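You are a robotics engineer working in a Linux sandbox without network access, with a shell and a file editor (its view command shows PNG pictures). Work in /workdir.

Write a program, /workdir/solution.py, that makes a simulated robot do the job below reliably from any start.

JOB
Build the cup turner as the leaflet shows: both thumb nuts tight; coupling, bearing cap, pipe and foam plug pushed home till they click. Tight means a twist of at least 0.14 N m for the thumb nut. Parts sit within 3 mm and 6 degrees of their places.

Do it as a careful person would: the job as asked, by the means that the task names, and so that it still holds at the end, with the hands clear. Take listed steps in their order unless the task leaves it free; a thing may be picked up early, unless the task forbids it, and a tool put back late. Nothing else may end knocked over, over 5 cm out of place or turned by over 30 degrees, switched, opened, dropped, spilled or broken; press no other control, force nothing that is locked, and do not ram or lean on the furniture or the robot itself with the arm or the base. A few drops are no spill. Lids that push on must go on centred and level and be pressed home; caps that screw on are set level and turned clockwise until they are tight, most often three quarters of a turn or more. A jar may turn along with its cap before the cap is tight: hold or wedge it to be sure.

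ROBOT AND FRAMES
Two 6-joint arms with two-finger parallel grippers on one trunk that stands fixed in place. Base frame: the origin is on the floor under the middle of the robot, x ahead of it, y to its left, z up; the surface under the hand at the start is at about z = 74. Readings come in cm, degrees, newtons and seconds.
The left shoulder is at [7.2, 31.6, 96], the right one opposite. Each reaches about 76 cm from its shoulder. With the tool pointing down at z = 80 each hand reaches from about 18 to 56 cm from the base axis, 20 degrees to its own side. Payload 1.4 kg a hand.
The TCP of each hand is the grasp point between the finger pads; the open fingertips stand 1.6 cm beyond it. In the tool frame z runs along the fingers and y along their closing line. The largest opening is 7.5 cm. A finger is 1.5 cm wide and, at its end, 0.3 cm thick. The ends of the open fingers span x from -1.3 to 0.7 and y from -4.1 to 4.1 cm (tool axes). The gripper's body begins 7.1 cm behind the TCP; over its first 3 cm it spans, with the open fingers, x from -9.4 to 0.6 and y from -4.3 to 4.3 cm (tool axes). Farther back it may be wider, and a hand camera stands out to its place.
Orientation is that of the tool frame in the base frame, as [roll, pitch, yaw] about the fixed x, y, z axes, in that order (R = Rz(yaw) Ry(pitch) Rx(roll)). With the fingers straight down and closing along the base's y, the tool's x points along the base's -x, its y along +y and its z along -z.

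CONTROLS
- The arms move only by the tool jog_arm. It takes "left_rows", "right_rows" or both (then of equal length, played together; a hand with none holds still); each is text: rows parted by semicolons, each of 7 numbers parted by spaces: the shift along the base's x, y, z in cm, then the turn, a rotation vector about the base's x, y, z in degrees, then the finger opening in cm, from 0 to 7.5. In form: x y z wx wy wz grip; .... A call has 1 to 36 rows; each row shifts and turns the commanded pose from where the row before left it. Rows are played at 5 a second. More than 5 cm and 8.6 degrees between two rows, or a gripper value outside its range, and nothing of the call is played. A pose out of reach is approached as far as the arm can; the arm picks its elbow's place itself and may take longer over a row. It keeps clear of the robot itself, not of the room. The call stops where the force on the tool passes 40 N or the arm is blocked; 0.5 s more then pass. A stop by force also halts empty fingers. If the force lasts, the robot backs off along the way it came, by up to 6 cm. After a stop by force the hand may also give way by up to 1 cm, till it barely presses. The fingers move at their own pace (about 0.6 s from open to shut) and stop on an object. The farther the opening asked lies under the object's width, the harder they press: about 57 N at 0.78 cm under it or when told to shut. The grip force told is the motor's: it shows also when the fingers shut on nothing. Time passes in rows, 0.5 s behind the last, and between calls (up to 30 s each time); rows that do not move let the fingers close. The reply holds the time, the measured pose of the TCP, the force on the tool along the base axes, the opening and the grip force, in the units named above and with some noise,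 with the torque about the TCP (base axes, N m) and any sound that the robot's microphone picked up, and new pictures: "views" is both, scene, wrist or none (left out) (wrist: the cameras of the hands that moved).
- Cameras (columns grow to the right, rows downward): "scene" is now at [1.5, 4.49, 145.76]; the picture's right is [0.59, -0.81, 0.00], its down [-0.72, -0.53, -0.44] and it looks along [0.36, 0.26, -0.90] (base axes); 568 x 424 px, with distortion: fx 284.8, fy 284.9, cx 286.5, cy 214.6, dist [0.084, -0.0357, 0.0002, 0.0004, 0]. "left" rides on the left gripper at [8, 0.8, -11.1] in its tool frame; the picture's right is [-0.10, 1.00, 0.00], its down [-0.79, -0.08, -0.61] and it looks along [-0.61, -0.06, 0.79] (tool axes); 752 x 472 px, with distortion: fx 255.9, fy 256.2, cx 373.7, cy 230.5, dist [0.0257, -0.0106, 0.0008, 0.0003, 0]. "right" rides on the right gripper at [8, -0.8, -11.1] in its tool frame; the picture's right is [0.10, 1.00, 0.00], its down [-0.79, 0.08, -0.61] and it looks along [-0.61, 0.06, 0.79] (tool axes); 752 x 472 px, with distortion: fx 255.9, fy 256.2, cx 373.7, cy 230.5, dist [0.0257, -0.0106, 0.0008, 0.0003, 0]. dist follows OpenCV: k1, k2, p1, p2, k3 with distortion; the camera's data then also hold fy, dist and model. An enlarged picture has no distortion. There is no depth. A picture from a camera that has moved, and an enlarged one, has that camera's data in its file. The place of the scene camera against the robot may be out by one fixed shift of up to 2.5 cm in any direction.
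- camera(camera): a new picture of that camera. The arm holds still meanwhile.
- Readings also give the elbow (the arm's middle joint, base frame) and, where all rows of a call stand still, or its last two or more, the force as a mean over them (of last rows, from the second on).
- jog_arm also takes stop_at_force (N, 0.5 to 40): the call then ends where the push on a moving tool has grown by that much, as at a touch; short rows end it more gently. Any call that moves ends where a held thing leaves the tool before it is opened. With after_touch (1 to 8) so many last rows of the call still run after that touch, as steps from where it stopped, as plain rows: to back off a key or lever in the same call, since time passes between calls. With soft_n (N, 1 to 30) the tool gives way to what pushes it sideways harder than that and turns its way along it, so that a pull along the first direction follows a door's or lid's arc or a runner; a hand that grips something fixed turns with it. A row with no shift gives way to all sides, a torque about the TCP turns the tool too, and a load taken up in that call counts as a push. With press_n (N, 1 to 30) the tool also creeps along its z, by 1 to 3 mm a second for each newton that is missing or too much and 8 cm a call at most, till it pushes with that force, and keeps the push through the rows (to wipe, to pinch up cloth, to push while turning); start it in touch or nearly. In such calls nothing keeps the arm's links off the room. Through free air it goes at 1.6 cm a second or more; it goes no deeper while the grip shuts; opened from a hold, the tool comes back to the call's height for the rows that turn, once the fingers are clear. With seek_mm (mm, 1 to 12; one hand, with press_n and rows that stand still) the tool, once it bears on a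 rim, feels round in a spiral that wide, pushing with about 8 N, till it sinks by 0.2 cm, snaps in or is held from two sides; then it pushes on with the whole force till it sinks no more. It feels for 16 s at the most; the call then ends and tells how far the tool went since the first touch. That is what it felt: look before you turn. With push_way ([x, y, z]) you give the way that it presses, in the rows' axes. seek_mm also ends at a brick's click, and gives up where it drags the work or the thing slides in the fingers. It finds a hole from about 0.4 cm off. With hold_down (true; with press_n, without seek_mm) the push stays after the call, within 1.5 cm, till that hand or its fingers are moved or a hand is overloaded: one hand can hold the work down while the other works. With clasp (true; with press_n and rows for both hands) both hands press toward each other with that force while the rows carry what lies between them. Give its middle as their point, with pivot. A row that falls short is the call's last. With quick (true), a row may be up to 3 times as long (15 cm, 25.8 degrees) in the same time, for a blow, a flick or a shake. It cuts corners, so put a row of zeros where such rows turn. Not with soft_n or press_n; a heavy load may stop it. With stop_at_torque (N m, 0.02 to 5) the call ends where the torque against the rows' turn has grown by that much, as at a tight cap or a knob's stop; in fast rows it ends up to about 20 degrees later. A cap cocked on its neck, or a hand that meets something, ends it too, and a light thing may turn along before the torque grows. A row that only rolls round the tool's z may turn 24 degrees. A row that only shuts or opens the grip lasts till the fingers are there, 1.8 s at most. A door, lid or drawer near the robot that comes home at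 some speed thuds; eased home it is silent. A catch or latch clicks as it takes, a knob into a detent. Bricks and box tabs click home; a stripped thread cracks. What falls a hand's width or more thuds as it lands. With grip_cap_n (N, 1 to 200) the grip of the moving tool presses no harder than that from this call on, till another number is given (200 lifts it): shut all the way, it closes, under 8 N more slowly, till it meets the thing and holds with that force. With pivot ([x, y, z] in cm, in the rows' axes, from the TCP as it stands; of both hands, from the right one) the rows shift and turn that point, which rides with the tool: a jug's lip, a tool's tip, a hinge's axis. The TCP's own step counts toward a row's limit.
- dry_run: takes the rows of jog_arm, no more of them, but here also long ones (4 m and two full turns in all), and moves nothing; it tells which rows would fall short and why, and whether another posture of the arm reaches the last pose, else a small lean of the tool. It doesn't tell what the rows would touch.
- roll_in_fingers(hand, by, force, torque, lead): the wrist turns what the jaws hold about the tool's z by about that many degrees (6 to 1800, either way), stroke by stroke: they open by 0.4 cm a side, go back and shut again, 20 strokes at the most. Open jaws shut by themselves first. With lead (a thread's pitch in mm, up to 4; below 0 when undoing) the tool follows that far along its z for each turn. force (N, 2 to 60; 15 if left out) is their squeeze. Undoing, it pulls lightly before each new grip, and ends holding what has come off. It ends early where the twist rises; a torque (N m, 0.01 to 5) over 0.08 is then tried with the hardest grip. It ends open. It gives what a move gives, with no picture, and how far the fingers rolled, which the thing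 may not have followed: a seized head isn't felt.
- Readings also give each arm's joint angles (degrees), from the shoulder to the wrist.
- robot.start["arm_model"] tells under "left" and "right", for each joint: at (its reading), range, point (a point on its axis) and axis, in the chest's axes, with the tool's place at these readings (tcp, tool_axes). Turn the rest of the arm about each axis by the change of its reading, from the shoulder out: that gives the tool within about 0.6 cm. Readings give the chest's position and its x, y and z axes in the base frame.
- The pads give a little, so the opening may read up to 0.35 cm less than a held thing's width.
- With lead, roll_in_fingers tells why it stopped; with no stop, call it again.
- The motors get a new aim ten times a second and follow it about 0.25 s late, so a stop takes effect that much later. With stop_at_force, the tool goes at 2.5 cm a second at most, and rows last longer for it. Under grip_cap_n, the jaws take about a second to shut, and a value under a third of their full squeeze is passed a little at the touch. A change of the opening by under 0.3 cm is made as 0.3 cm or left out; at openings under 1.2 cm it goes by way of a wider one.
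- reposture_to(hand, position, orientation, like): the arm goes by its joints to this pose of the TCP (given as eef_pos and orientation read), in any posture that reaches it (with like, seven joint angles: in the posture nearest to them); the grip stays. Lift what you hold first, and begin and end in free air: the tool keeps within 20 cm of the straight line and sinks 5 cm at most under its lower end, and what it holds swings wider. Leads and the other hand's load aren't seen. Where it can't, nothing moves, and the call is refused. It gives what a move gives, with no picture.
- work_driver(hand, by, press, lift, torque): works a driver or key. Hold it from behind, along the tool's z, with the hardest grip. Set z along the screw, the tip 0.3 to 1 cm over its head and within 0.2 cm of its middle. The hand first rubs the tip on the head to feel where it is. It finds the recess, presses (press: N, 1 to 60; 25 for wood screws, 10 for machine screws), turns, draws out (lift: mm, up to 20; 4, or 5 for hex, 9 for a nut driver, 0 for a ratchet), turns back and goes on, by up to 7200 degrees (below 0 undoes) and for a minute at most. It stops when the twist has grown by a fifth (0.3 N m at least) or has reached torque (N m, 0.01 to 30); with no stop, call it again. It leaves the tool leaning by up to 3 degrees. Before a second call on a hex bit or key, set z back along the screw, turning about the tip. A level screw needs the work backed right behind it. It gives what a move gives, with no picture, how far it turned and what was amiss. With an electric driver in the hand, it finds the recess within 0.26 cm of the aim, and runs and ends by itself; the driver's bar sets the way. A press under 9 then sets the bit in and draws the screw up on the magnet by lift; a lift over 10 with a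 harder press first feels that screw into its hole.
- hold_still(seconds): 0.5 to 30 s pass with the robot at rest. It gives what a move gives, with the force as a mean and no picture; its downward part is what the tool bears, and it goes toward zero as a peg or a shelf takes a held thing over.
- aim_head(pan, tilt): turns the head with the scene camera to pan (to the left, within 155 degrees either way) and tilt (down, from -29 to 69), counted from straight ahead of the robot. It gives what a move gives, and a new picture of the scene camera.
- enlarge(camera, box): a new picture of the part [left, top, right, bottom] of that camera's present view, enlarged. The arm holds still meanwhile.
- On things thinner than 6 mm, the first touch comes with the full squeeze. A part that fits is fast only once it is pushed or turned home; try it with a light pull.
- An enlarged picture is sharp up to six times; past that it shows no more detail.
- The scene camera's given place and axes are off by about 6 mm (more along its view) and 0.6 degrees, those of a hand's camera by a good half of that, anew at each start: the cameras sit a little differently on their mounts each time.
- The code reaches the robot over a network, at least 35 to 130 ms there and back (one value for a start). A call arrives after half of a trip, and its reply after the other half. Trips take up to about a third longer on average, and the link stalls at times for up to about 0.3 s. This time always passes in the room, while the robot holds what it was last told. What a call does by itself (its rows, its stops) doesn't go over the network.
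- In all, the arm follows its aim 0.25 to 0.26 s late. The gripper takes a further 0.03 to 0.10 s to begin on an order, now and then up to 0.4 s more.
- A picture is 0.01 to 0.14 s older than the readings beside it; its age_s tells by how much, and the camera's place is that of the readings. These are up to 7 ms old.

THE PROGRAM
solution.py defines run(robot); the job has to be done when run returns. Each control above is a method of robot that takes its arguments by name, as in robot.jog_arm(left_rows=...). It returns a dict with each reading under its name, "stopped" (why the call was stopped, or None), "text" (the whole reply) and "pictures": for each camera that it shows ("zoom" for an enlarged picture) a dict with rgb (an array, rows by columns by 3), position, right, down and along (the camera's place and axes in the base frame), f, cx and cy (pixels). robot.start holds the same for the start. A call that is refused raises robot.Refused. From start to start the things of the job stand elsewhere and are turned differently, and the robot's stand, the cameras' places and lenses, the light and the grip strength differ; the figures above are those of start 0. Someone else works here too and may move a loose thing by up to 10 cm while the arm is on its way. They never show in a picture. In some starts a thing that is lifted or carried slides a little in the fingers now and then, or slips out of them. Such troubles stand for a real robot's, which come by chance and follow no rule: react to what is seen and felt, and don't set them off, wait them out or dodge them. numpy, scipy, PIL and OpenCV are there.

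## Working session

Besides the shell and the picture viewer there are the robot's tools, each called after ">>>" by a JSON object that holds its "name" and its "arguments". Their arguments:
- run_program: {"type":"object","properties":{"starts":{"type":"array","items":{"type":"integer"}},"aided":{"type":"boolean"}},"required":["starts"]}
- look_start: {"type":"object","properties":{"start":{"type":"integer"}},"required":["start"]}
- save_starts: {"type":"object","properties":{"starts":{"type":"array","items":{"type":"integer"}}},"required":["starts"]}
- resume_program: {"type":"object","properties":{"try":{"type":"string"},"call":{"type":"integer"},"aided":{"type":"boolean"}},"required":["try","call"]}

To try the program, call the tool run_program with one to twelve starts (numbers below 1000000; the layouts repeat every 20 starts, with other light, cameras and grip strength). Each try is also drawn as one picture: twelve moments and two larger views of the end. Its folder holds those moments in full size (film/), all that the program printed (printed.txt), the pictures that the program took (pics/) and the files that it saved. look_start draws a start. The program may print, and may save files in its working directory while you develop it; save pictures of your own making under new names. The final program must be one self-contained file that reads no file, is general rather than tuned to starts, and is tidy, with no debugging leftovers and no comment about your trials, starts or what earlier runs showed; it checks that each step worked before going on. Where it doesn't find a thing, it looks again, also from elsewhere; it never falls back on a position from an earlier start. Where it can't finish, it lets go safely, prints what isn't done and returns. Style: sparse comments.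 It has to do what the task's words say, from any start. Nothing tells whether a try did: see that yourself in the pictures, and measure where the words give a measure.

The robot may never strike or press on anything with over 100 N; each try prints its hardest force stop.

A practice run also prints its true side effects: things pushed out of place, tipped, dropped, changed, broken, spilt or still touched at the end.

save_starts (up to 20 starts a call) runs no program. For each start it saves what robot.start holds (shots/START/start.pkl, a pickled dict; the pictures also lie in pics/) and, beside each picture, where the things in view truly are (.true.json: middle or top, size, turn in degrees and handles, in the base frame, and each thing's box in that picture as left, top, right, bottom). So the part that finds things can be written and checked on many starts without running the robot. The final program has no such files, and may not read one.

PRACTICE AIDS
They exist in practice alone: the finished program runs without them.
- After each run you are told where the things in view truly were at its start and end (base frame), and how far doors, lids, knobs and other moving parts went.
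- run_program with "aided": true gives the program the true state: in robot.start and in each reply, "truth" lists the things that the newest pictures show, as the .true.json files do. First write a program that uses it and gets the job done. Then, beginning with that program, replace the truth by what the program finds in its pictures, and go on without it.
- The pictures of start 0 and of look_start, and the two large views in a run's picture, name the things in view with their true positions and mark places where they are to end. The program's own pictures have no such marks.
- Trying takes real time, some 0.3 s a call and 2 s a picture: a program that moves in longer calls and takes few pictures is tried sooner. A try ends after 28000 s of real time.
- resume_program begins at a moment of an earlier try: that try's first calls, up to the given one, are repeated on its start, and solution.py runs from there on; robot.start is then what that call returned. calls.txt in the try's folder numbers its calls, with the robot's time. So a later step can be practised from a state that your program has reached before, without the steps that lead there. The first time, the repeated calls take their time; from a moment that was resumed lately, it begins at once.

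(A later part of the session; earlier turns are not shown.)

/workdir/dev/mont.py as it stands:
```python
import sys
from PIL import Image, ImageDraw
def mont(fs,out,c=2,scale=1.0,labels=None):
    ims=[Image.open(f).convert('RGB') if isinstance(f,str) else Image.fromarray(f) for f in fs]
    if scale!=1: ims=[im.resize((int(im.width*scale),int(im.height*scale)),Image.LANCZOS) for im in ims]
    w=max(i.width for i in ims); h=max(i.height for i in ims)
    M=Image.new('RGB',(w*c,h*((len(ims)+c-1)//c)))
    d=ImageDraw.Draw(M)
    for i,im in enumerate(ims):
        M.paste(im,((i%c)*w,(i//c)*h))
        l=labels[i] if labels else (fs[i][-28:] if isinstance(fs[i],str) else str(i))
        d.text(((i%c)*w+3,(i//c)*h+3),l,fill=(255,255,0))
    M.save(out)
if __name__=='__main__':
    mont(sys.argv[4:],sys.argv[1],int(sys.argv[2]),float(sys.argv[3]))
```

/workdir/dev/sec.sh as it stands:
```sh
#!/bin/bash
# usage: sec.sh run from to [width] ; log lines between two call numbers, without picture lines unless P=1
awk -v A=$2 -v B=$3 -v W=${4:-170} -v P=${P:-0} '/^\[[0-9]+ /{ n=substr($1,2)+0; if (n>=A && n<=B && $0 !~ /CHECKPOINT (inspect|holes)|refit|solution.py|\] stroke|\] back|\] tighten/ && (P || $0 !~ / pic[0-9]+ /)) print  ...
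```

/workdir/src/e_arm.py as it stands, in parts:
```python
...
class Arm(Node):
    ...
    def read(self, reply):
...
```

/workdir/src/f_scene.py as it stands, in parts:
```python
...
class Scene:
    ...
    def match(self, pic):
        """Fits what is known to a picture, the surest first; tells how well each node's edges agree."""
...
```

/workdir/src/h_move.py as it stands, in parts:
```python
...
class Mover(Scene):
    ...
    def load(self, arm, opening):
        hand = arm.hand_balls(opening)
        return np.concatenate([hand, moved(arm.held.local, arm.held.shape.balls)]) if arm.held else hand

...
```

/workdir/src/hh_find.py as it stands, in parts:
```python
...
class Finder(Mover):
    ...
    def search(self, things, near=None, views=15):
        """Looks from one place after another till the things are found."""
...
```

View /tmp/m.png

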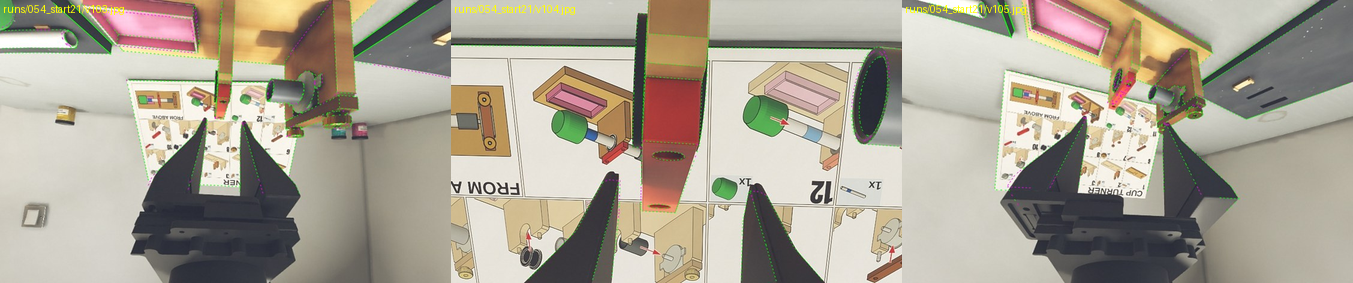

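```bash
cd /workdir; export OMP_NUM_THREADS=1 OPENBLAS_NUM_THREADS=1
grep -n "def hand_balls" -B22 -A22 src/e_arm.py; grep -n "def aims" -A12 src/e_arm.py
cat > dev/e6.py <<'E'
import pickle,re,sys,numpy as np
np.set_printoptions(precision=2,suppress=True,linewidth=170)
run,side,a,b=sys.argv[1],sys.argv[2],int(sys.argv[3]),int(sys.argv[4])
L=pickle.load(open(f'/workdir/runs/{run}/log.pkl','rb')); p0=None
for l in open(f'/workdir/runs/{run}/log.txt'):
    m=re.match(r'\[(\d+) (\d+)s\] (try|fed) (.*)',l)
    if m and a<=int(m[1])<=b:
        k=int(m[1])-1
        while side+'_eef_pos' not in L[k][2]: k-=1
        r=L[k][2]; p=np.r_[r[side+'_eef_pos'],r[side+'_orientation']]; p0=p if p0 is None else p0
        print(m[1],m[3],m[4][:60].ljust(60),((p-p0)+180)%360-180)
E
python dev/e6.py 054_start30 right 480 523
```

```text
119-        self.local = self.forward(self.true(self.q))
120-
121-    def twists(self):
122-        columns = []
123-        for T, (_, axis, sign, _) in zip(self.frames(self.true(self.q)), self.joints):
124-            columns.append(np.r_[np.cross(T[:3, 3], T[:3, axis]) * RAD, T[:3, axis]] * sign)
125-        return np.array(columns).T @ self.error_slopes(self.q)
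126-
127-    def read(self, reply):
128-        R = Rotation.from_euler('xyz', reply[self.side + '_orientation'], degrees=True).as_matrix()
129-        q = self.inverse(pose(reply[self.side + '_eef_pos'], R))
130-        if np.isnan(q).any():
131-            q = np.delete(reply[self.side + '_joint angles'], 2)
132-        keep = 1 if self.q is None else np.exp(-norm(q - self.q) / 25)
133-        self.belief.fade(self.slot[9:], keep, SLACK)
134-        self.q, self.opening = q, reply[self.side + '_gripper_width']
135-        self.force, self.moment = np.array(reply[self.side + '_ft_force']), np.array(reply[self.side + '_moment'])
136-        self.correct(self.errors * np.r_[np.ones(9), np.full(6, keep)], 0)
137-
138-    def finger_items(self):
139-        return [Item(mesh, self, pose((0, k * self.opening / 2, 0))) for k, mesh in self.fingers.items()]
140-
141:    def hand_balls(self, opening):
142-        fingers = [rows + (0, k * opening / 2, 0, 0) for k, rows in self.finger_balls.items()]
143-        return np.concatenate(fingers + [self.body_balls])
144-
145-    def link_balls(self, q):
146-        frames = self.frames(q)
147-        return np.concatenate([balls(apply(frames[k], np.linspace(a, b, int(norm(np.subtract(a, b)) / 5) + 2)), r)
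148-                               for k, a, b, r in self.links])
149-
150-    def hand_blocks(self, opening):
151-        hand, levels, half = list(self.body_blocks), (TIP, 1, 0.55, 0.1, -0.5, -1.1, -2.3, -3.9, -6.3), opening / 2
152-        zs, backs, _, outers = np.array(FINGER[::-1]).T
153-        for k, (upper, lower) in itertools.product((1, -1), zip(levels, levels[1:])):
154-            across = k * half, k * (half + np.interp(lower, zs, outers))
155-            hand.append(block((np.interp(lower, zs, backs), 0.65), across, (lower, upper)))
156-        return hand
157-
158-    @functools.cache
159-    def outline(self, opening):
160-        return Solids(self.hand_blocks(opening))
161-
162-    def link_blocks(self, q):
163-        frames = self.frames(q)
177:    def aims(self, path):
178-        """Commands for a path of joint readings, each joint led by its friction."""
179-        last, way, out = self.q, np.zeros(6), []
180-        for q in path:
181-            moves = np.abs(q - last) > 0.15
182-            way = np.where(moves, np.sign(q - last), way)
183-            last = np.where(moves, q, last)
184-            out.append(q + way * FRICTION)
185-        return out
186-
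187-    def give(self, q, point, force):
188-        """How far the aims have to lie beyond the joints for a push with that force at that point."""
189-        torques = [sign * (T[..., :3, axis] * np.cross(point - T[..., :3, 3], force)).sum(-1) / 100
482 try 0 [0. 0. 0.] 1.27                                            [0. 0. 0. 0. 0. 0.]
483 fed 0.99 [ 0.2 -0.8  3.6] [-0.4   0.29  0.99]                    [ 0.3  0.4 -0.3 -1.2  1.2 -0.4]
484 try 1 [-0.04  0.04 -0.  ] 1.68                                   [ 0.13  0.16  0.4  -0.5   0.5   0.  ]
485 fed 0.98 [ 0.  -1.6  4.2] [-0.48  0.31  0.98]                    [ 0.31  0.49 -0.31 -1.4   1.1  -0.5 ]
486 try 2 [ 0.01 -0.08  0.  ] 1.33                                   [-0.05  0.04  0.04 -0.1   0.3   0.2 ]
487 fed 1.02 [ 0.1 -1.1  3.6] [-0.35  0.21  1.02]                    [ 0.19  0.36 -0.29 -1.3   1.3  -0.3 ]
488 try 3 [0.06 0.08 0.  ] 1.49                                      [ 0.06  0.01  0.2  -0.3   0.3   0.2 ]
489 fed 1.00 [-1.5 -2.8  3.8] [-0.35  0.3   1.  ]                    [ 0.28  0.37 -0.3  -1.6   1.1  -0.6 ]
490 try 4 [-0.11 -0.02 -0.  ] 1.87                                   [-0.11  0.27  0.58 -0.4   0.4   0.2 ]
491 fed 1.01 [-1.3 -2.6  3.1] [-0.52  0.22  1.01]                    [ 0.18  0.53 -0.3  -1.3   1.2  -0.2 ]
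492 try 5 [ 0.11 -0.07  0.  ] 1.17                                   [-0.15 -0.03 -0.13  0.    0.    0.4 ]
493 fed 1.01 [-0.5 -1.   4.9] [-0.3   0.23  1.01]                    [ 0.19  0.32 -0.31 -1.2   1.3  -0.3 ]
501 try 6 [-0.04  0.14 -0.  ] 1.25                                   [ 0.36  0.06  0.02 -0.1   0.2   0.  ]
502 fed 0.98 [0.8 0.6 3.8] [-0.39  0.35  0.98]                       [ 0.44  0.38 -0.29 -1.4   1.3  -0.6 ]
503 try 7 [-0.07 -0.14 -0.  ] 1.37                                   [-0.13  0.05  0.11 -0.1   0.3   0.2 ]
504 fed 1.00 [0.3 1.7 4.3] [-0.47  0.11  1.  ]                       [ 0.18  0.46 -0.28 -1.5   1.2  -0.6 ]
505 try 8 [0.15 0.06 0.  ] 1.29                                      [ 0.15 -0.09  0.01 -0.1   0.3   0.1 ]
506 fed 0.95 [-0.8 -3.3  4.2] [-0.24  0.32  0.95]                    [ 0.39  0.24 -0.34 -1.2   1.1  -0.3 ]
507 try 9 [-0.16  0.07 -0.  ] 1.39                                   [ 0.12  0.31  0.11 -0.2   0.3   0.2 ]
508 fed 0.96 [-2.  -4.3  5.3] [-0.47  0.35  0.96]                    [ 0.39  0.48 -0.34 -0.9   1.2  -0.2 ]
509 try 10 [ 0.08 -0.17  0.  ] 1.17                                  [-0.01 -0.05 -0.12  0.2   0.1   0.3 ]
510 fed 1.04 [0.6 2.4 6.1] [-0.45  0.12  1.04]                       [ 0.15  0.46 -0.27 -1.7   1.3  -0.6 ]
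511 try 11 [0.06 0.18 0.  ] 1.33                                     [0.25 0.12 0.04 0.   0.2  0.3 ]
512 fed 1.00 [-1.1 -2.7  3.6] [-0.38  0.45  1.  ]                    [ 0.48  0.4  -0.31 -1.4   1.3  -0.5 ]
520 try 12 [-0.17 -0.1  -0.  ] 1.22                                  [-0.06  0.08  0.    0.2  -0.1   0.1 ]
521 fed 0.94 [-1.7 -3.5  1.4] [-0.42  0.06  0.94]                    [ 0.11  0.42 -0.31 -1.    1.1  -0.5 ]
522 try 13 [ 0.2  -0.04  0.  ] 1.34                                  [ 0.03 -0.16  0.09  0.2   0.4   0.3 ]
523 fed 0.06 [ 0.5 -2.5  1.1] [ 0.13 -0.06  0.06]                    [ 0.   -0.11 -1.21  0.    0.3   0.2 ]
```

```bash
cd /workdir; n=$(grep "CHECKPOINT bush" runs/054_start21/log.txt | head -1 | sed 's/\[\([0-9]*\) .*/\1/'); dev/sec.sh 054_start21 $n 458 130 | grep -v " try "; echo; dev/sec.sh 054_start32 55 175 130 | grep -v " try "; echo; n=$(grep "CHECKPOINT drip" runs/054_start24/log.txt | head -1 | sed 's/\[\([0-9]*\) .*/\1/'); dev/sec.sh 054_start24 $n $((n+42)) 130 | grep -v " try "
```

```text
[406 919s] CHECKPOINT bush
[406 919s] ways bush target (0 58) ((2.30 right False))
[416 947s] gripped bush 1.82 1.75 [-0.07 -0.07 -0. 0.07 0.06 -0.03]
[417 949s] lifted [-0.2 -0.2 -1.1] [-0.19 -0.09 1.14 0.05 0.29 0. ]
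[418 950s] ways bush target (0 1) ((1.63 right False))
[420 957s] hold [-0.03 0.01 0.01 0.15 0.01 -0.04] 0.00
[427 974s] fed 2.26 [ 0. -0.5 2.4] [-0.17 0.14 2.26]
[429 979s] fed 2.25 [-1.3 -0.9 1.7] [-0.3 0.1 2.25]
[431 984s] fed 2.25 [0. 1.1 1.8] [-0.23 0.06 2.25]
[433 989s] fed 2.24 [-2. -3. 0.3] [-0.24 0.08 2.24]
[435 994s] fed 2.27 [-1.3 -0.7 -0.4] [-0.22 0.07 2.27]
[437 999s] fed 2.25 [2.1 1.5 2.3] [-0.2 0.07 2.25]
[439 1000s] hold [ 0. 0. -0. 0.02 -0.08 -0.03] 0.00
[440 1000s] again False (PU)
[445 1025s] fed 2.28 [1.5 1.5 3.1] [-0.26 0.12 2.28]
[447 1030s] fed 2.32 [1.1 1.2 1.7] [-0.27 0.11 2.32]
[449 1035s] fed 2.30 [-1.2 -0.7 1.1] [-0.05 0.22 2.3 ]
[451 1040s] fed 2.30 [-2.1 -3. -0.2] [-0.43 0.19 2.3 ]
[453 1045s] fed 1.73 [-0.1 -1.5 -0.5] [0.03 0.03 1.73]
[454 1049s] fed 0.06 [-1. -0.8 3.1] [-0.18 0.21 0.06]
[458 1054s] again False (leaflet foam)
[458 1054s] bush sits [ 0.01 0.06 0.01 -0.01 -0.01 -0.08]
[458 1054s] CHECKPOINT bearing cap

[61 114s] gripped pipe upright 1.20 1.16 [-0.01 -0.06 -0.12 0.02 0.14 0.04]
[62 116s] lifted [ 3.3 1.6 -2. ] [ 0.1 -0.02 0.82 0.03 0.1 -0.09]
[63 117s] ways pipe upright target (1 0) ((0.63 left False))
[65 124s] hold [-0.03 0. 0.01 -0. -0.09 -0. ] 0.00
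[69 135s] TROUBLE the left hand meets something
[71 138s] ways pipe upright target (1 0) ((0.63 left False))
[73 139s] hold [0.01 0. 0. 0. 0.02 0. ] 0.00
[81 160s] fed 1.85 [-0.5 1.7 13.2] [ 0.07 -0.06 1.85]
[83 165s] fed 1.84 [-0.9 0.8 14.1] [ 0.06 -0.05 1.84]
[85 171s] fed 1.87 [ 2.5 0.2 14.3] [ 0.08 -0.06 1.87]
[87 176s] fed 1.84 [-0.6 2.1 12.6] [ 0.1 -0.11 1.84]
[89 181s] fed 1.85 [ 1.6 0.5 14.5] [ 0.12 -0.08 1.85]
[91 186s] fed 1.83 [-0.7 2.5 13.5] [ 0.14 -0.09 1.83]
[93 187s] hold [0. 0. 0. 0. 0. 0.] 0.00
[97 200s] again False (base)
[98 200s] again False (base B1 PU)
[99 200s] again False (base PU MU)
[104 224s] fed 1.94 [-3.7 -3.3 14.7] [ 0.65 -0.91 1.94]
[106 229s] fed 1.93 [-2.8 -3.3 14.4] [ 0.63 -0.82 1.93]
[108 235s] fed 1.92 [-2.2 -3.3 14.4] [ 0.65 -0.76 1.92]
[110 241s] fed 1.89 [-4.3 -3.2 14.2] [ 0.6 -0.74 1.89]
[112 247s] fed 1.91 [-4.4 -3. 14.3] [ 0.62 -0.65 1.9 ]
[114 252s] fed 1.90 [-5.3 -2.9 13.3] [ 0.64 -0.58 1.9 ]
[116 253s] hold [-0.22 0. -0.03 -0.08 -0.3 -0.49] 0.00
[118 253s] again False (base PU MU)
[118 253s] again True (MU base PU)
[119 253s] again False (base)
[124 282s] fed 0.95 [-0.3 -2.4 2.6] [-0.47 0.55 0.95]
[125 286s] fed 0.78 [-0.3 -1.2 8.8] [-0.46 0.54 0.78]
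[127 291s] fed 0.95 [-0.2 -1.3 3.3] [-0.57 0.66 0.94]
[128 295s] fed 0.79 [-1.1 -2.3 8.4] [-0.6 0.68 0.79]
[130 300s] fed 0.95 [-1.7 -1.6 1.3] [-0.7 0.74 0.95]
[131 304s] fed 0.81 [ 1.1 -1.4 9.3] [-0.69 0.78 0.81]
[133 309s] fed 0.93 [ 2.4 -0.8 2.1] [-0.72 0.79 0.93]
[135 315s] fed 0.96 [-1.3 -0.4 2.8] [-0.77 0.92 0.95]
[137 321s] fed 0.93 [ 0.7 -1.8 3.1] [-0.93 1. 0.93]
[137 321s] TROUBLE the pipe upright does not go in
[139 324s] ways pipe upright target (1 0) ((0.80 left False))
[143 334s] again False (base leaflet B1 motor foam MU)
[143 334s] hold [-0.37 -0.01 2.12 0.19 1.63 0.13] 0.00
[143 334s] ways pipe upright target (1 0) ((0.81 left False))
[145 349s] hold [-0.04 -0.03 0.22 0.21 0.47 -0.19] 0.00
[153 367s] fed 1.55 [-1.1 0.3 1.1] [0.13 0.1 1.55]
[155 372s] fed 1.53 [-1.1 0. 2. ] [-0.04 0.28 1.53]
[157 377s] fed 0.96 [-2.5 0.6 -1.9] [-0.08 -0.05 0.96]
[158 381s] fed 0.05 [ 1.5 -1. 2.1] [-0.05 0.03 0.05]
[162 385s] pipe upright sits [ 0. 0.02 -0.03 0.1 -0.43 -0.31]
[162 385s] CHECKPOINT drip tray
[165 391s] inspect drip tray [ 0.12 -0.67 -0.73] ((125.62 1.19 B2 0 0) (80.11 1.25 B2 179 0) (19.78 0.72 B2 165 14))
[165 391s] ways drip tray target (62 86) ((2.87 left False) (5.70 right False))
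[173 411s] gripped drip tray 5.60 5.48 [-0.01 0.02 -0.07 0.1 0.13 -0.11]
[174 413s] lifted [-0.6 1.6 -0.2] [-0.09 0.18 0.77 0.58 0.51 -0.11]
[175 414s] ways drip tray target (1 0) ((1.45 left False))

[112 232s] pipe upright sits [ 0.05 -0.02 -0.01 -0.17 -0.15 0.08]
[112 232s] CHECKPOINT drip tray
[115 241s] inspect drip tray [-0.34 -0.59 -0.73] ((116.61 1.22 B2 1 1) (75.34 1.24 B2 178 1) (17.66 0.70 B2 91 2))
[115 241s] ways drip tray target (17 17) ((4.75 left False) (7.59 right False))
[124 261s] gripped drip tray 0.30 0.20 [-0.01 0.07 0.05 -0.21 -0.02 -0.01]
[125 262s] lifted [-0.9 -0.2 -1. ] [-0.13 0.27 0.74 0.66 0.29 0. ]
[126 264s] ways drip tray target (1 0) ((1.19 left False))
[128 270s] hold [ 0.1 -0.01 -0.07 0.84 0.39 0.13] 0.00
[135 285s] fed 0.33 [-1.2 1. 5.8] [0.09 0.19 0.33]
[137 290s] fed 0.34 [-0.2 -0.2 6.3] [0.13 0.21 0.34]
[139 295s] fed 0.30 [0.3 0.4 7.2] [0.2 0.22 0.3 ]
[141 299s] fed 0.31 [ 0.4 -0.1 5. ] [0.22 0.37 0.31]
[143 304s] fed 0.32 [-1. 1.2 5.9] [0.03 0.19 0.32]
[145 309s] fed -0.05 [ 1. -1. 3.1] [ 0.14 -0.01 -0.05]
[149 313s] drip tray sits [ 0.05 -0.11 -0.03 -0.62 1.03 0.13]
[149 313s] CHECKPOINT motor
[149 313s] ways motor target (11 0) ((1.64 left False))
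```

```bash
cd /workdir; P=1 dev/sec.sh 054_start32 64 80 230 | cut -c1-230; python dev/mont.py /tmp/m.png 3 0.6 $(grep -o "^\[\(6[4-9]\|7[0-9]\|9[3-9]\) .* pic[0-9]*" runs/054_start32/log.txt | sed 's/.*pic//' | awk '{printf "runs/054_start32/v%03d.jpg ",$1}')
```

```text
[65 124s] pic14 left x1.0 1.9s base:0.62/356(0.46) leaflet:0.76/46(0.48) B1:0.80/80(0.52) B2:0.81/157(0.62) MU:0.57/284(0.42) motor:0.51/147(0.44) pipe:0.51/74(0.60) foam:0.59/133(0.49) L:0.56/92 PU:0.37/171(0.02)
[65 124s] pic15 left x1.0 1.3s base:0.62/355(0.01) leaflet:0.76/46(0.01) B1:0.81/80(0.01) B2:0.81/157(0.02) MU:0.58/283(0.01) motor:0.52/148(0.01) pipe:0.51/72(0.02) foam:0.59/133(0.02) L:0.57/91 PU:0.37/174(0.00)
[65 124s] hold [-0.03 0. 0.01 -0. -0.09 -0. ] 0.00
[67 131s] pic16 left x1.0 0.6s base:0.60/358(0.10) leaflet:0.69/49(0.14) B1:0.40/77(0.12) B2:0.79/158(0.08) MU:0.36/294(0.10) motor:0.32/137(0.11) pipe:0.47/72(0.09) foam:0.54/138(0.08) L:0.58/91 PU:0.38/169(0.01)
[68 131s] pic17 scene x5.9 0.5s base:0.61/408(0.02) B1:0.45/28(0.01) MU:0.61/170(0.02) PU:0.36/153(0.01)
[69 135s] TROUBLE the left hand meets something
[71 138s] ways pipe upright target (1 0) ((0.63 left False))
[73 139s] pic18 left x1.0 0.8s base:0.63/380(0.17) leaflet:0.77/54(0.17) B1:0.79/72(0.18) B2:0.81/155(0.16) MU:0.61/289(0.17) motor:0.49/112(0.15) pipe:0.46/83(0.10) foam:0.62/139(0.15) L:0.59/91 PU:0.36/173(0.00)
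[73 139s] pic19 left x1.0 0.9s base:0.63/381(0.01) leaflet:0.76/55(0.00) B1:0.79/72(0.01) B2:0.82/155(0.01) MU:0.61/289(0.01) motor:0.49/112(0.01) pipe:0.48/82(0.04) foam:0.63/139(0.00) L:0.60/91 PU:0.36/172(0.00)
[73 139s] hold [0.01 0. 0. 0. 0.02 0. ] 0.00
[75 144s] pic20 left x1.0 1.1s base:0.63/379(0.17) leaflet:0.76/49(0.19) B1:0.78/62(0.22) B2:0.81/159(0.13) MU:0.58/288(0.18) motor:0.48/104(0.18) pipe:0.44/75(0.14) foam:0.59/139(0.12) L:0.61/92 PU:0.35/170(0.01)
[76 144s] pic21 scene x5.9 0.6s base:0.62/402(0.01) MU:0.61/135(0.01) PU:0.35/156(0.01)
[80 157s] try 0 [0. 0. 0.] 1.96
```

View /tmp/m.png

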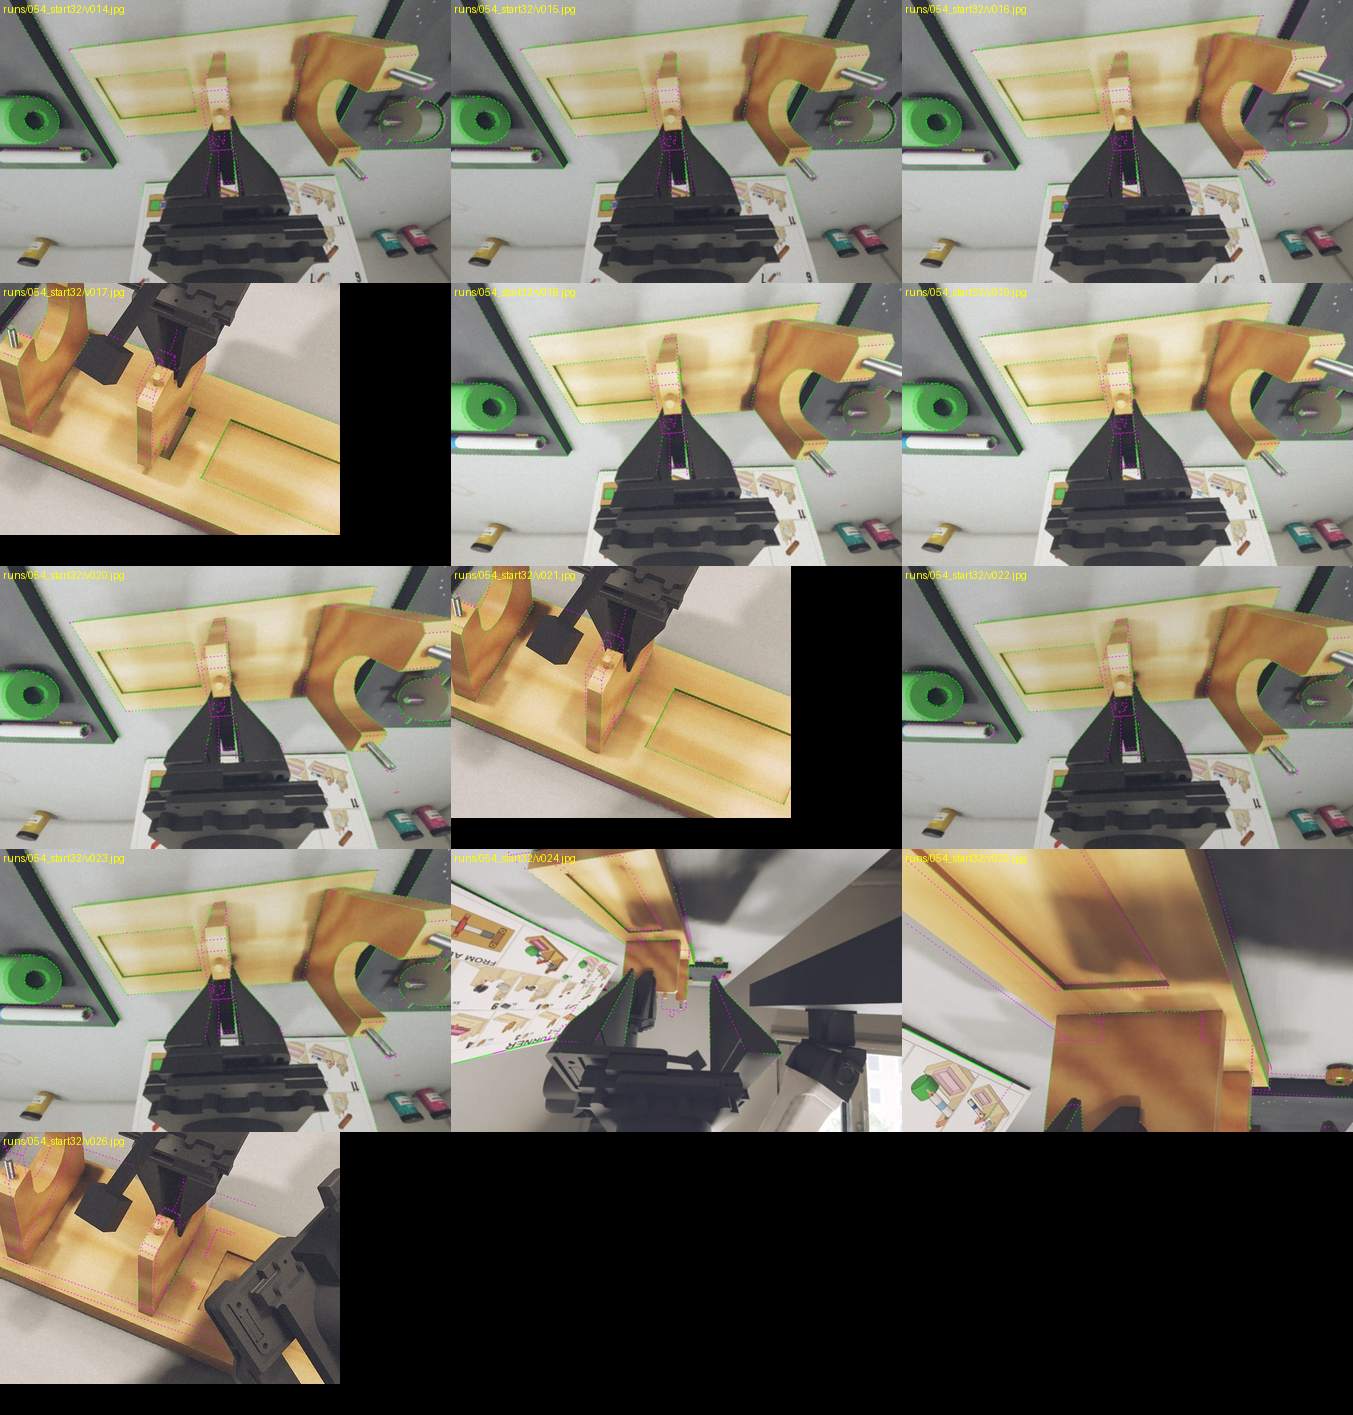

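```bash
cd /workdir; grep "refit" runs/054_start32/log.txt | awk '{n=substr($1,2)+0; if(n>=64&&n<=146) print}' | cut -c1-80; echo; cat > dev/holds.py <<'E'
import re,sys
for d in sys.argv[1:]:
    L=open(d+'/log.txt').read().split('\n'); part=''; out=[]
    for i,l in enumerate(L):
        m=re.match(r'\[(\d+) (\d+)s\] gripped (\D+)',l)
        if m: part=m[3].split()[0][:1]+m[3].split()[-1][:3]
        m=re.match(r'\[(\d+) (\d+)s\] hold \[(.*)\]',l)
        if m:
            R=[re.search(r'refit (\S+) (\S+) (\S+) (\S+)',x).groups() for x in L[max(0,i-12):i] if x.startswith(f'[{m[1]} ') and 'refit' in x]
            v=[float(x) for x in m[3].split()]
            if R and (float(R[0][1])<0.5 or max(map(abs,v[:3]))>0.25): out.append(f"{m[1]}:{part} "+' '.join(f'{r[1]}/{r[2]}/{r[3]}' for r in R[:3])+f' => {v[0]:.1f},{v[2]:.1f},{v[4]:.0f}')
    print(d[5:]); [print('   ',o) for o in out[:9]]
E
python dev/holds.py runs/054_* runs/042_*
```

```text
[65 124s]       refit 0.25 0.37 171 0.02
[65 124s]       refit 1.30 0.48 176 2.07
[65 124s]       refit 4 0.43 123 2.10
[65 124s]       refit 0.05 0.62 355 0.00
[73 139s]       refit 0.25 0.36 173 0.00
[73 139s]       refit 1.30 0.52 174 1.96
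[73 139s]       refit 4 0.52 169 2.01
[73 139s]       refit 0.05 0.63 381 0.00
[93 187s]       refit 0.25 0.33 168 0.00
[93 187s]       refit 1.30 0.38 120 0.00
[93 187s]       refit 4 0.40 114 0.00
[116 253s]       refit 0.25 0.39 185 0.19
[116 253s]       refit 1.30 0.35 131 0.19
[116 253s]       refit 4 0.51 133 2.14
[143 334s]       refit 0.25 0.31 196 0.55
[143 334s]       refit 1.30 0.40 135 0.63
[143 334s]       refit 4 0.49 135 2.45
[143 334s]       refit 0.05 0.55 330 0.00
[145 349s]       refit 0.25 0.44 135 0.21
[145 349s]       refit 1.30 0.47 169 0.28
[145 349s]       refit 4 0.43 134 0.29
[145 349s]       refit 0.05 0.58 318 0.00

054_start21
    439:bbus 0.49/65/0.00 0.54/64/0.01 0.59/39/3.03 => 0.0,-0.0,-0
054_start23
054_start24
    163:mmot 0.48/98/0.06 0.49/101/0.05 0.44/100/0.49 => 0.0,0.0,-1
    540:ppip 0.47/167/0.08 0.48/169/0.13 0.46/158/0.14 => 0.0,-0.1,-0
054_start27
    262:snut 0.54/44/0.51 0.74/174/0.00 => 0.1,0.6,1
    334:ccou 0.48/83/0.06 0.49/93/0.08 0.46/93/0.08 => 0.0,0.0,-1
054_start30
    154:mmot 0.38/97/0.13 0.49/101/0.42 0.48/101/0.45 => 0.1,-0.1,0
    372:ccou 0.42/93/0.05 0.42/95/0.12 0.42/94/0.14 => 0.0,-0.1,-0
    428:bbus 0.48/83/0.07 0.49/86/0.04 0.42/93/4.49 => -0.1,-0.0,0
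054_start32
    65:pupr 0.37/171/0.02 0.48/176/2.07 0.43/123/2.10 => -0.0,0.0,-0
    73:pupr 0.36/173/0.00 0.52/174/1.96 0.52/169/2.01 => 0.0,0.0,0
    93:pupr 0.33/168/0.00 0.38/120/0.00 0.40/114/0.00 => 0.0,0.0,0
    116:pupr 0.39/185/0.19 0.35/131/0.19 0.51/133/2.14 => -0.2,-0.0,-0
    143:pupr 0.31/196/0.55 0.40/135/0.63 0.49/135/2.45 => -0.4,2.1,2
    145:pupr 0.44/135/0.21 0.47/169/0.28 0.43/134/0.29 => -0.0,0.2,0
    424:ccou 0.44/62/0.06 0.47/64/0.14 0.53/67/2.94 => -0.0,-0.1,-0
    477:bbus 0.37/73/0.10 0.52/71/0.54 0.51/253/0.00 => 0.2,0.6,-3Traceback (most recent call last):
  File "/workdir/dev/holds.py", line 9, in <module>
    R=[re.search(r'refit (\S+) (\S+) (\S+) (\S+)',x).groups() for x in L[max(0,i-12):i] if x.startswith(f'[{m[1]} ') and 'refit' in x]
       ^^^^^^^^^^^^^^^^^^^^^^^^^^^^^^^^^^^^^^^^^^^^^^^^^^^^
AttributeError: 'NoneType' object has no attribute 'groups'
```

```bash
cd /workdir; sed -n '/^def agreement/,/^def paint/p' src/d_vision.py | head -150
```

```text
def agreement(tracks, node=None):
    """How well the points found picture edges, from 0 to about 0.9, and how many points there are."""
    odds = np.concatenate([np.zeros(0)] + [t.match(1.1)[1] for t in tracks if node in (None, t.item.node)])
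    return (float(odds.mean()) if len(odds) else 0.0), len(odds)


# ---------------------------------------------------------------- what is known

class Belief:
    """The joint covariance of all nodes, and its update by pictures."""

    def __init__(self):
        self.nodes, self.P = [], np.zeros((0, 0))
        self.random = np.random.default_rng(1)

    def reset(self, node, sigma):
        if node.slot is None:
            node.slot = np.arange(len(sigma)) + len(self.P)
            self.nodes.append(node)
            self.P = np.pad(self.P, (0, len(sigma)))
        self.P[node.slot], self.P[:, node.slot] = 0, 0
        self.loosen(node, sigma)

    def loosen(self, node, sigma):
        self.P[node.slot, node.slot] += np.square(sigma)

    def fade(self, slots, keep, sigma):
        self.P[slots] *= keep
        self.P[:, slots] *= keep
        self.P[slots, slots] += (1 - keep ** 2) * np.square(sigma)

    def recast(self, node, J):
        """Makes the node's unknowns these sums of the former unknowns."""
        self.P[node.slot] = J @ self.P
        self.P[:, node.slot] = self.P @ J.T

    def measure(self, J, miss, sigma):
        before = self.state()
        gain = self.P @ J.T @ inv(J @ self.P @ J.T + np.diag(np.square(sigma)))
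        self.restore(before, gain @ miss)
        self.P -= gain @ J @ self.P
        self.P = (self.P + self.P.T) / 2

    def state(self):
        return [n.estimate() for n in self.nodes], self.P.copy()

    def restore(self, state, step=None):
        step = np.zeros(len(self.P)) if step is None else step
        for node, estimate in zip(self.nodes, state[0]):
            node.correct(estimate, step[node.slot])
        self.P = state[1].copy()

    def slopes(self, node, other, point):
        """How the unknowns shift a point of node, and turn node, against the other node."""
        J = np.zeros((6, len(self.P)))
        for link, sign in ((node, 1), (other, -1)):
            while link is not None:
                if link.slot is not None:
                    J[:, link.slot] += sign * link.twists()
                link = link.parent
        J[:3] -= skew(point) @ J[3:] * RAD
        return J

    def track_slopes(self, track):
        return self.slopes(track.item.node, track.pic.node, track.points.mean(0))

    def blur(self, track):
        """How far off the track may be, in pixels."""
        J, S = self.track_slopes(track), track.slopes()
        return float(np.sqrt(((S @ (J @ self.P @ J.T)) * S).sum((1, 2)).mean()))

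    def fit(self, pic, items, others, reach, step=None):
        """Draws the items' edges onto those of the picture; returns the tracks."""
        before, size, caps = self.state(), len(self.P), {}
        step = np.zeros(size) if step is None else step
        self.restore(before, step)
        while True:
            tracks = [t for t in (Track(pic, item, others) for item in items) if t.count > 2]
            for t in tracks:
                t.cap = caps.setdefault(id(t.item), 1 + 1.5 * self.blur(t))
                t.scan(1.3 * min(reach, 2 * t.cap))
            for share in (0.6, 0.48, 0.38, 0.3):
                H, g = np.zeros((size, size)), np.zeros(size)
                for t in tracks:
                    J, (h, pull) = self.track_slopes(t), t.evidence(min(max(reach * share, 0.9), t.cap))
                    H += J.T @ h @ J
                    g += J.T @ pull
                narrowed = np.linalg.solve(np.eye(size) + before[1] @ H, before[1])
                step = narrowed @ (g + H @ step)
                self.restore(before, step)
                for t in tracks:
                    t.locate()
            if reach <= 3:
                self.P = (narrowed + narrowed.T) / 2
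                return tracks
            reach = max(3, reach * 0.42)

    def leads(self, pic, tracks, tries):
        """Starting points for a fit, from a coarse search over what the covariance allows."""
        J = np.concatenate([t.slopes() @ self.track_slopes(t) for t in tracks])
        pixels, layers = np.concatenate([t.pixels for t in tracks]), sum((t.layers() for t in tracks), [])
        values, vectors = np.linalg.eigh(self.P)
        root = vectors * np.sqrt(np.maximum(values, 0))
        moves = J @ root
        reach = min(2.6 * norm(moves.mean(0), axis=1).max(), 170)
        shrink = int(np.clip(reach / 22, 1, 4))
        maps, found = pic.edge_maps(shrink), []
        for k in range(tries):
            bend = moves @ self.random.normal(size=len(root)) * (k > 0)
            bend -= bend.mean(0)
            score, shift = peak(shift_scores(maps, (pixels + bend + 0.5) / shrink - 0.5, layers, int(reach / shrink) + 2))
            found.append((score, bend + shift * shrink))
        kept = []
        for _, move in sorted(found, key=lambda f: -f[0]):
            if len(kept) < 3 and all(norm(move - other, axis=1).mean() > 4 * shrink for other in kept):
                kept.append(move)
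        A = moves.reshape(-1, len(root)) / shrink / 3
        return [root @ np.linalg.solve(A.T @ A + np.eye(len(root)), A.T @ move.ravel() / shrink / 3) for move in kept]
```

```bash
cd /workdir; n=$(grep "CHECKPOINT built" runs/054_start24/log.txt | head -1 | sed 's/\[\([0-9]*\) .*/\1/'); grep "refit" runs/054_start24/log.txt | tail -3;  P=1 dev/sec.sh 054_start24 $n 999 260; python dev/mont.py /tmp/m.png 2 0.9 $(ls runs/054_start24/v*.jpg | tail -2); ls runs/054_start24/ck_* | tr '\n' ' '; grep -h "\] hold" runs/04[12]_*/log.txt | awk '{gsub(/[\[\]]/," "); if ($4*$4+$6*$6>0.09) print}' | head -20
```

```text
[590 1399s]       refit 0.25 0.66 68 0.10
[590 1399s]       refit 0.05 0.78 193 0.00
[598 1414s]       refit 0.25 0.72 62 0.00
[616 1464s] CHECKPOINT built
[621 1481s] JUDGE (motor[-0.22 -0.1 -0. ] bar[-0.3 -0.1 -0. ] n1[-0.3 -0.1 -0.05] n2[-0.3 -0.1 -0.05] coup[-0.27 -0.1 -0. ] foam[-0.17 0.1 -0.2 ])
runs/054_start24/ck_112.pkl runs/054_start24/ck_115.pkl runs/054_start24/ck_149.pkl runs/054_start24/ck_174.pkl runs/054_start24/ck_177.pkl runs/054_start24/ck_180.pkl runs/054_start24/ck_205.pkl runs/054_start24/ck_208.pkl runs/054_start24/ck_290.pkl runs/054_start24/ck_293.pkl runs/054_start24/ck_367.pkl runs/054_start24/ck_41.pkl runs/054_start24/ck_421.pkl runs/054_start24/ck_446.pkl runs/054_start24/ck_449.pkl runs/054_start24/ck_527.pkl runs/054_start24/ck_57.pkl runs/054_start24/ck_574.pkl runs/054_start24/ck_616.pkl runs/054_start24/ck_86.pkl  420 941s  hold  -0.35  0.    0.07 -0.11 19.14 -0.31  0.00
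 502 1204s  hold  -0.81 -0.03  0.01  0.62 42.52  0.15  0.05
 55 99s  hold  -0.12  0.05  0.4  -0.81 -0.8   0.5   0.00
 665 1444s  hold   0.1  -0.02 -0.31  0.04  0.65  0.61  0.00
 484 1102s  hold  -1.92 -0.3  -4.39 -2.09  3.64 -1.36  -0.01
```

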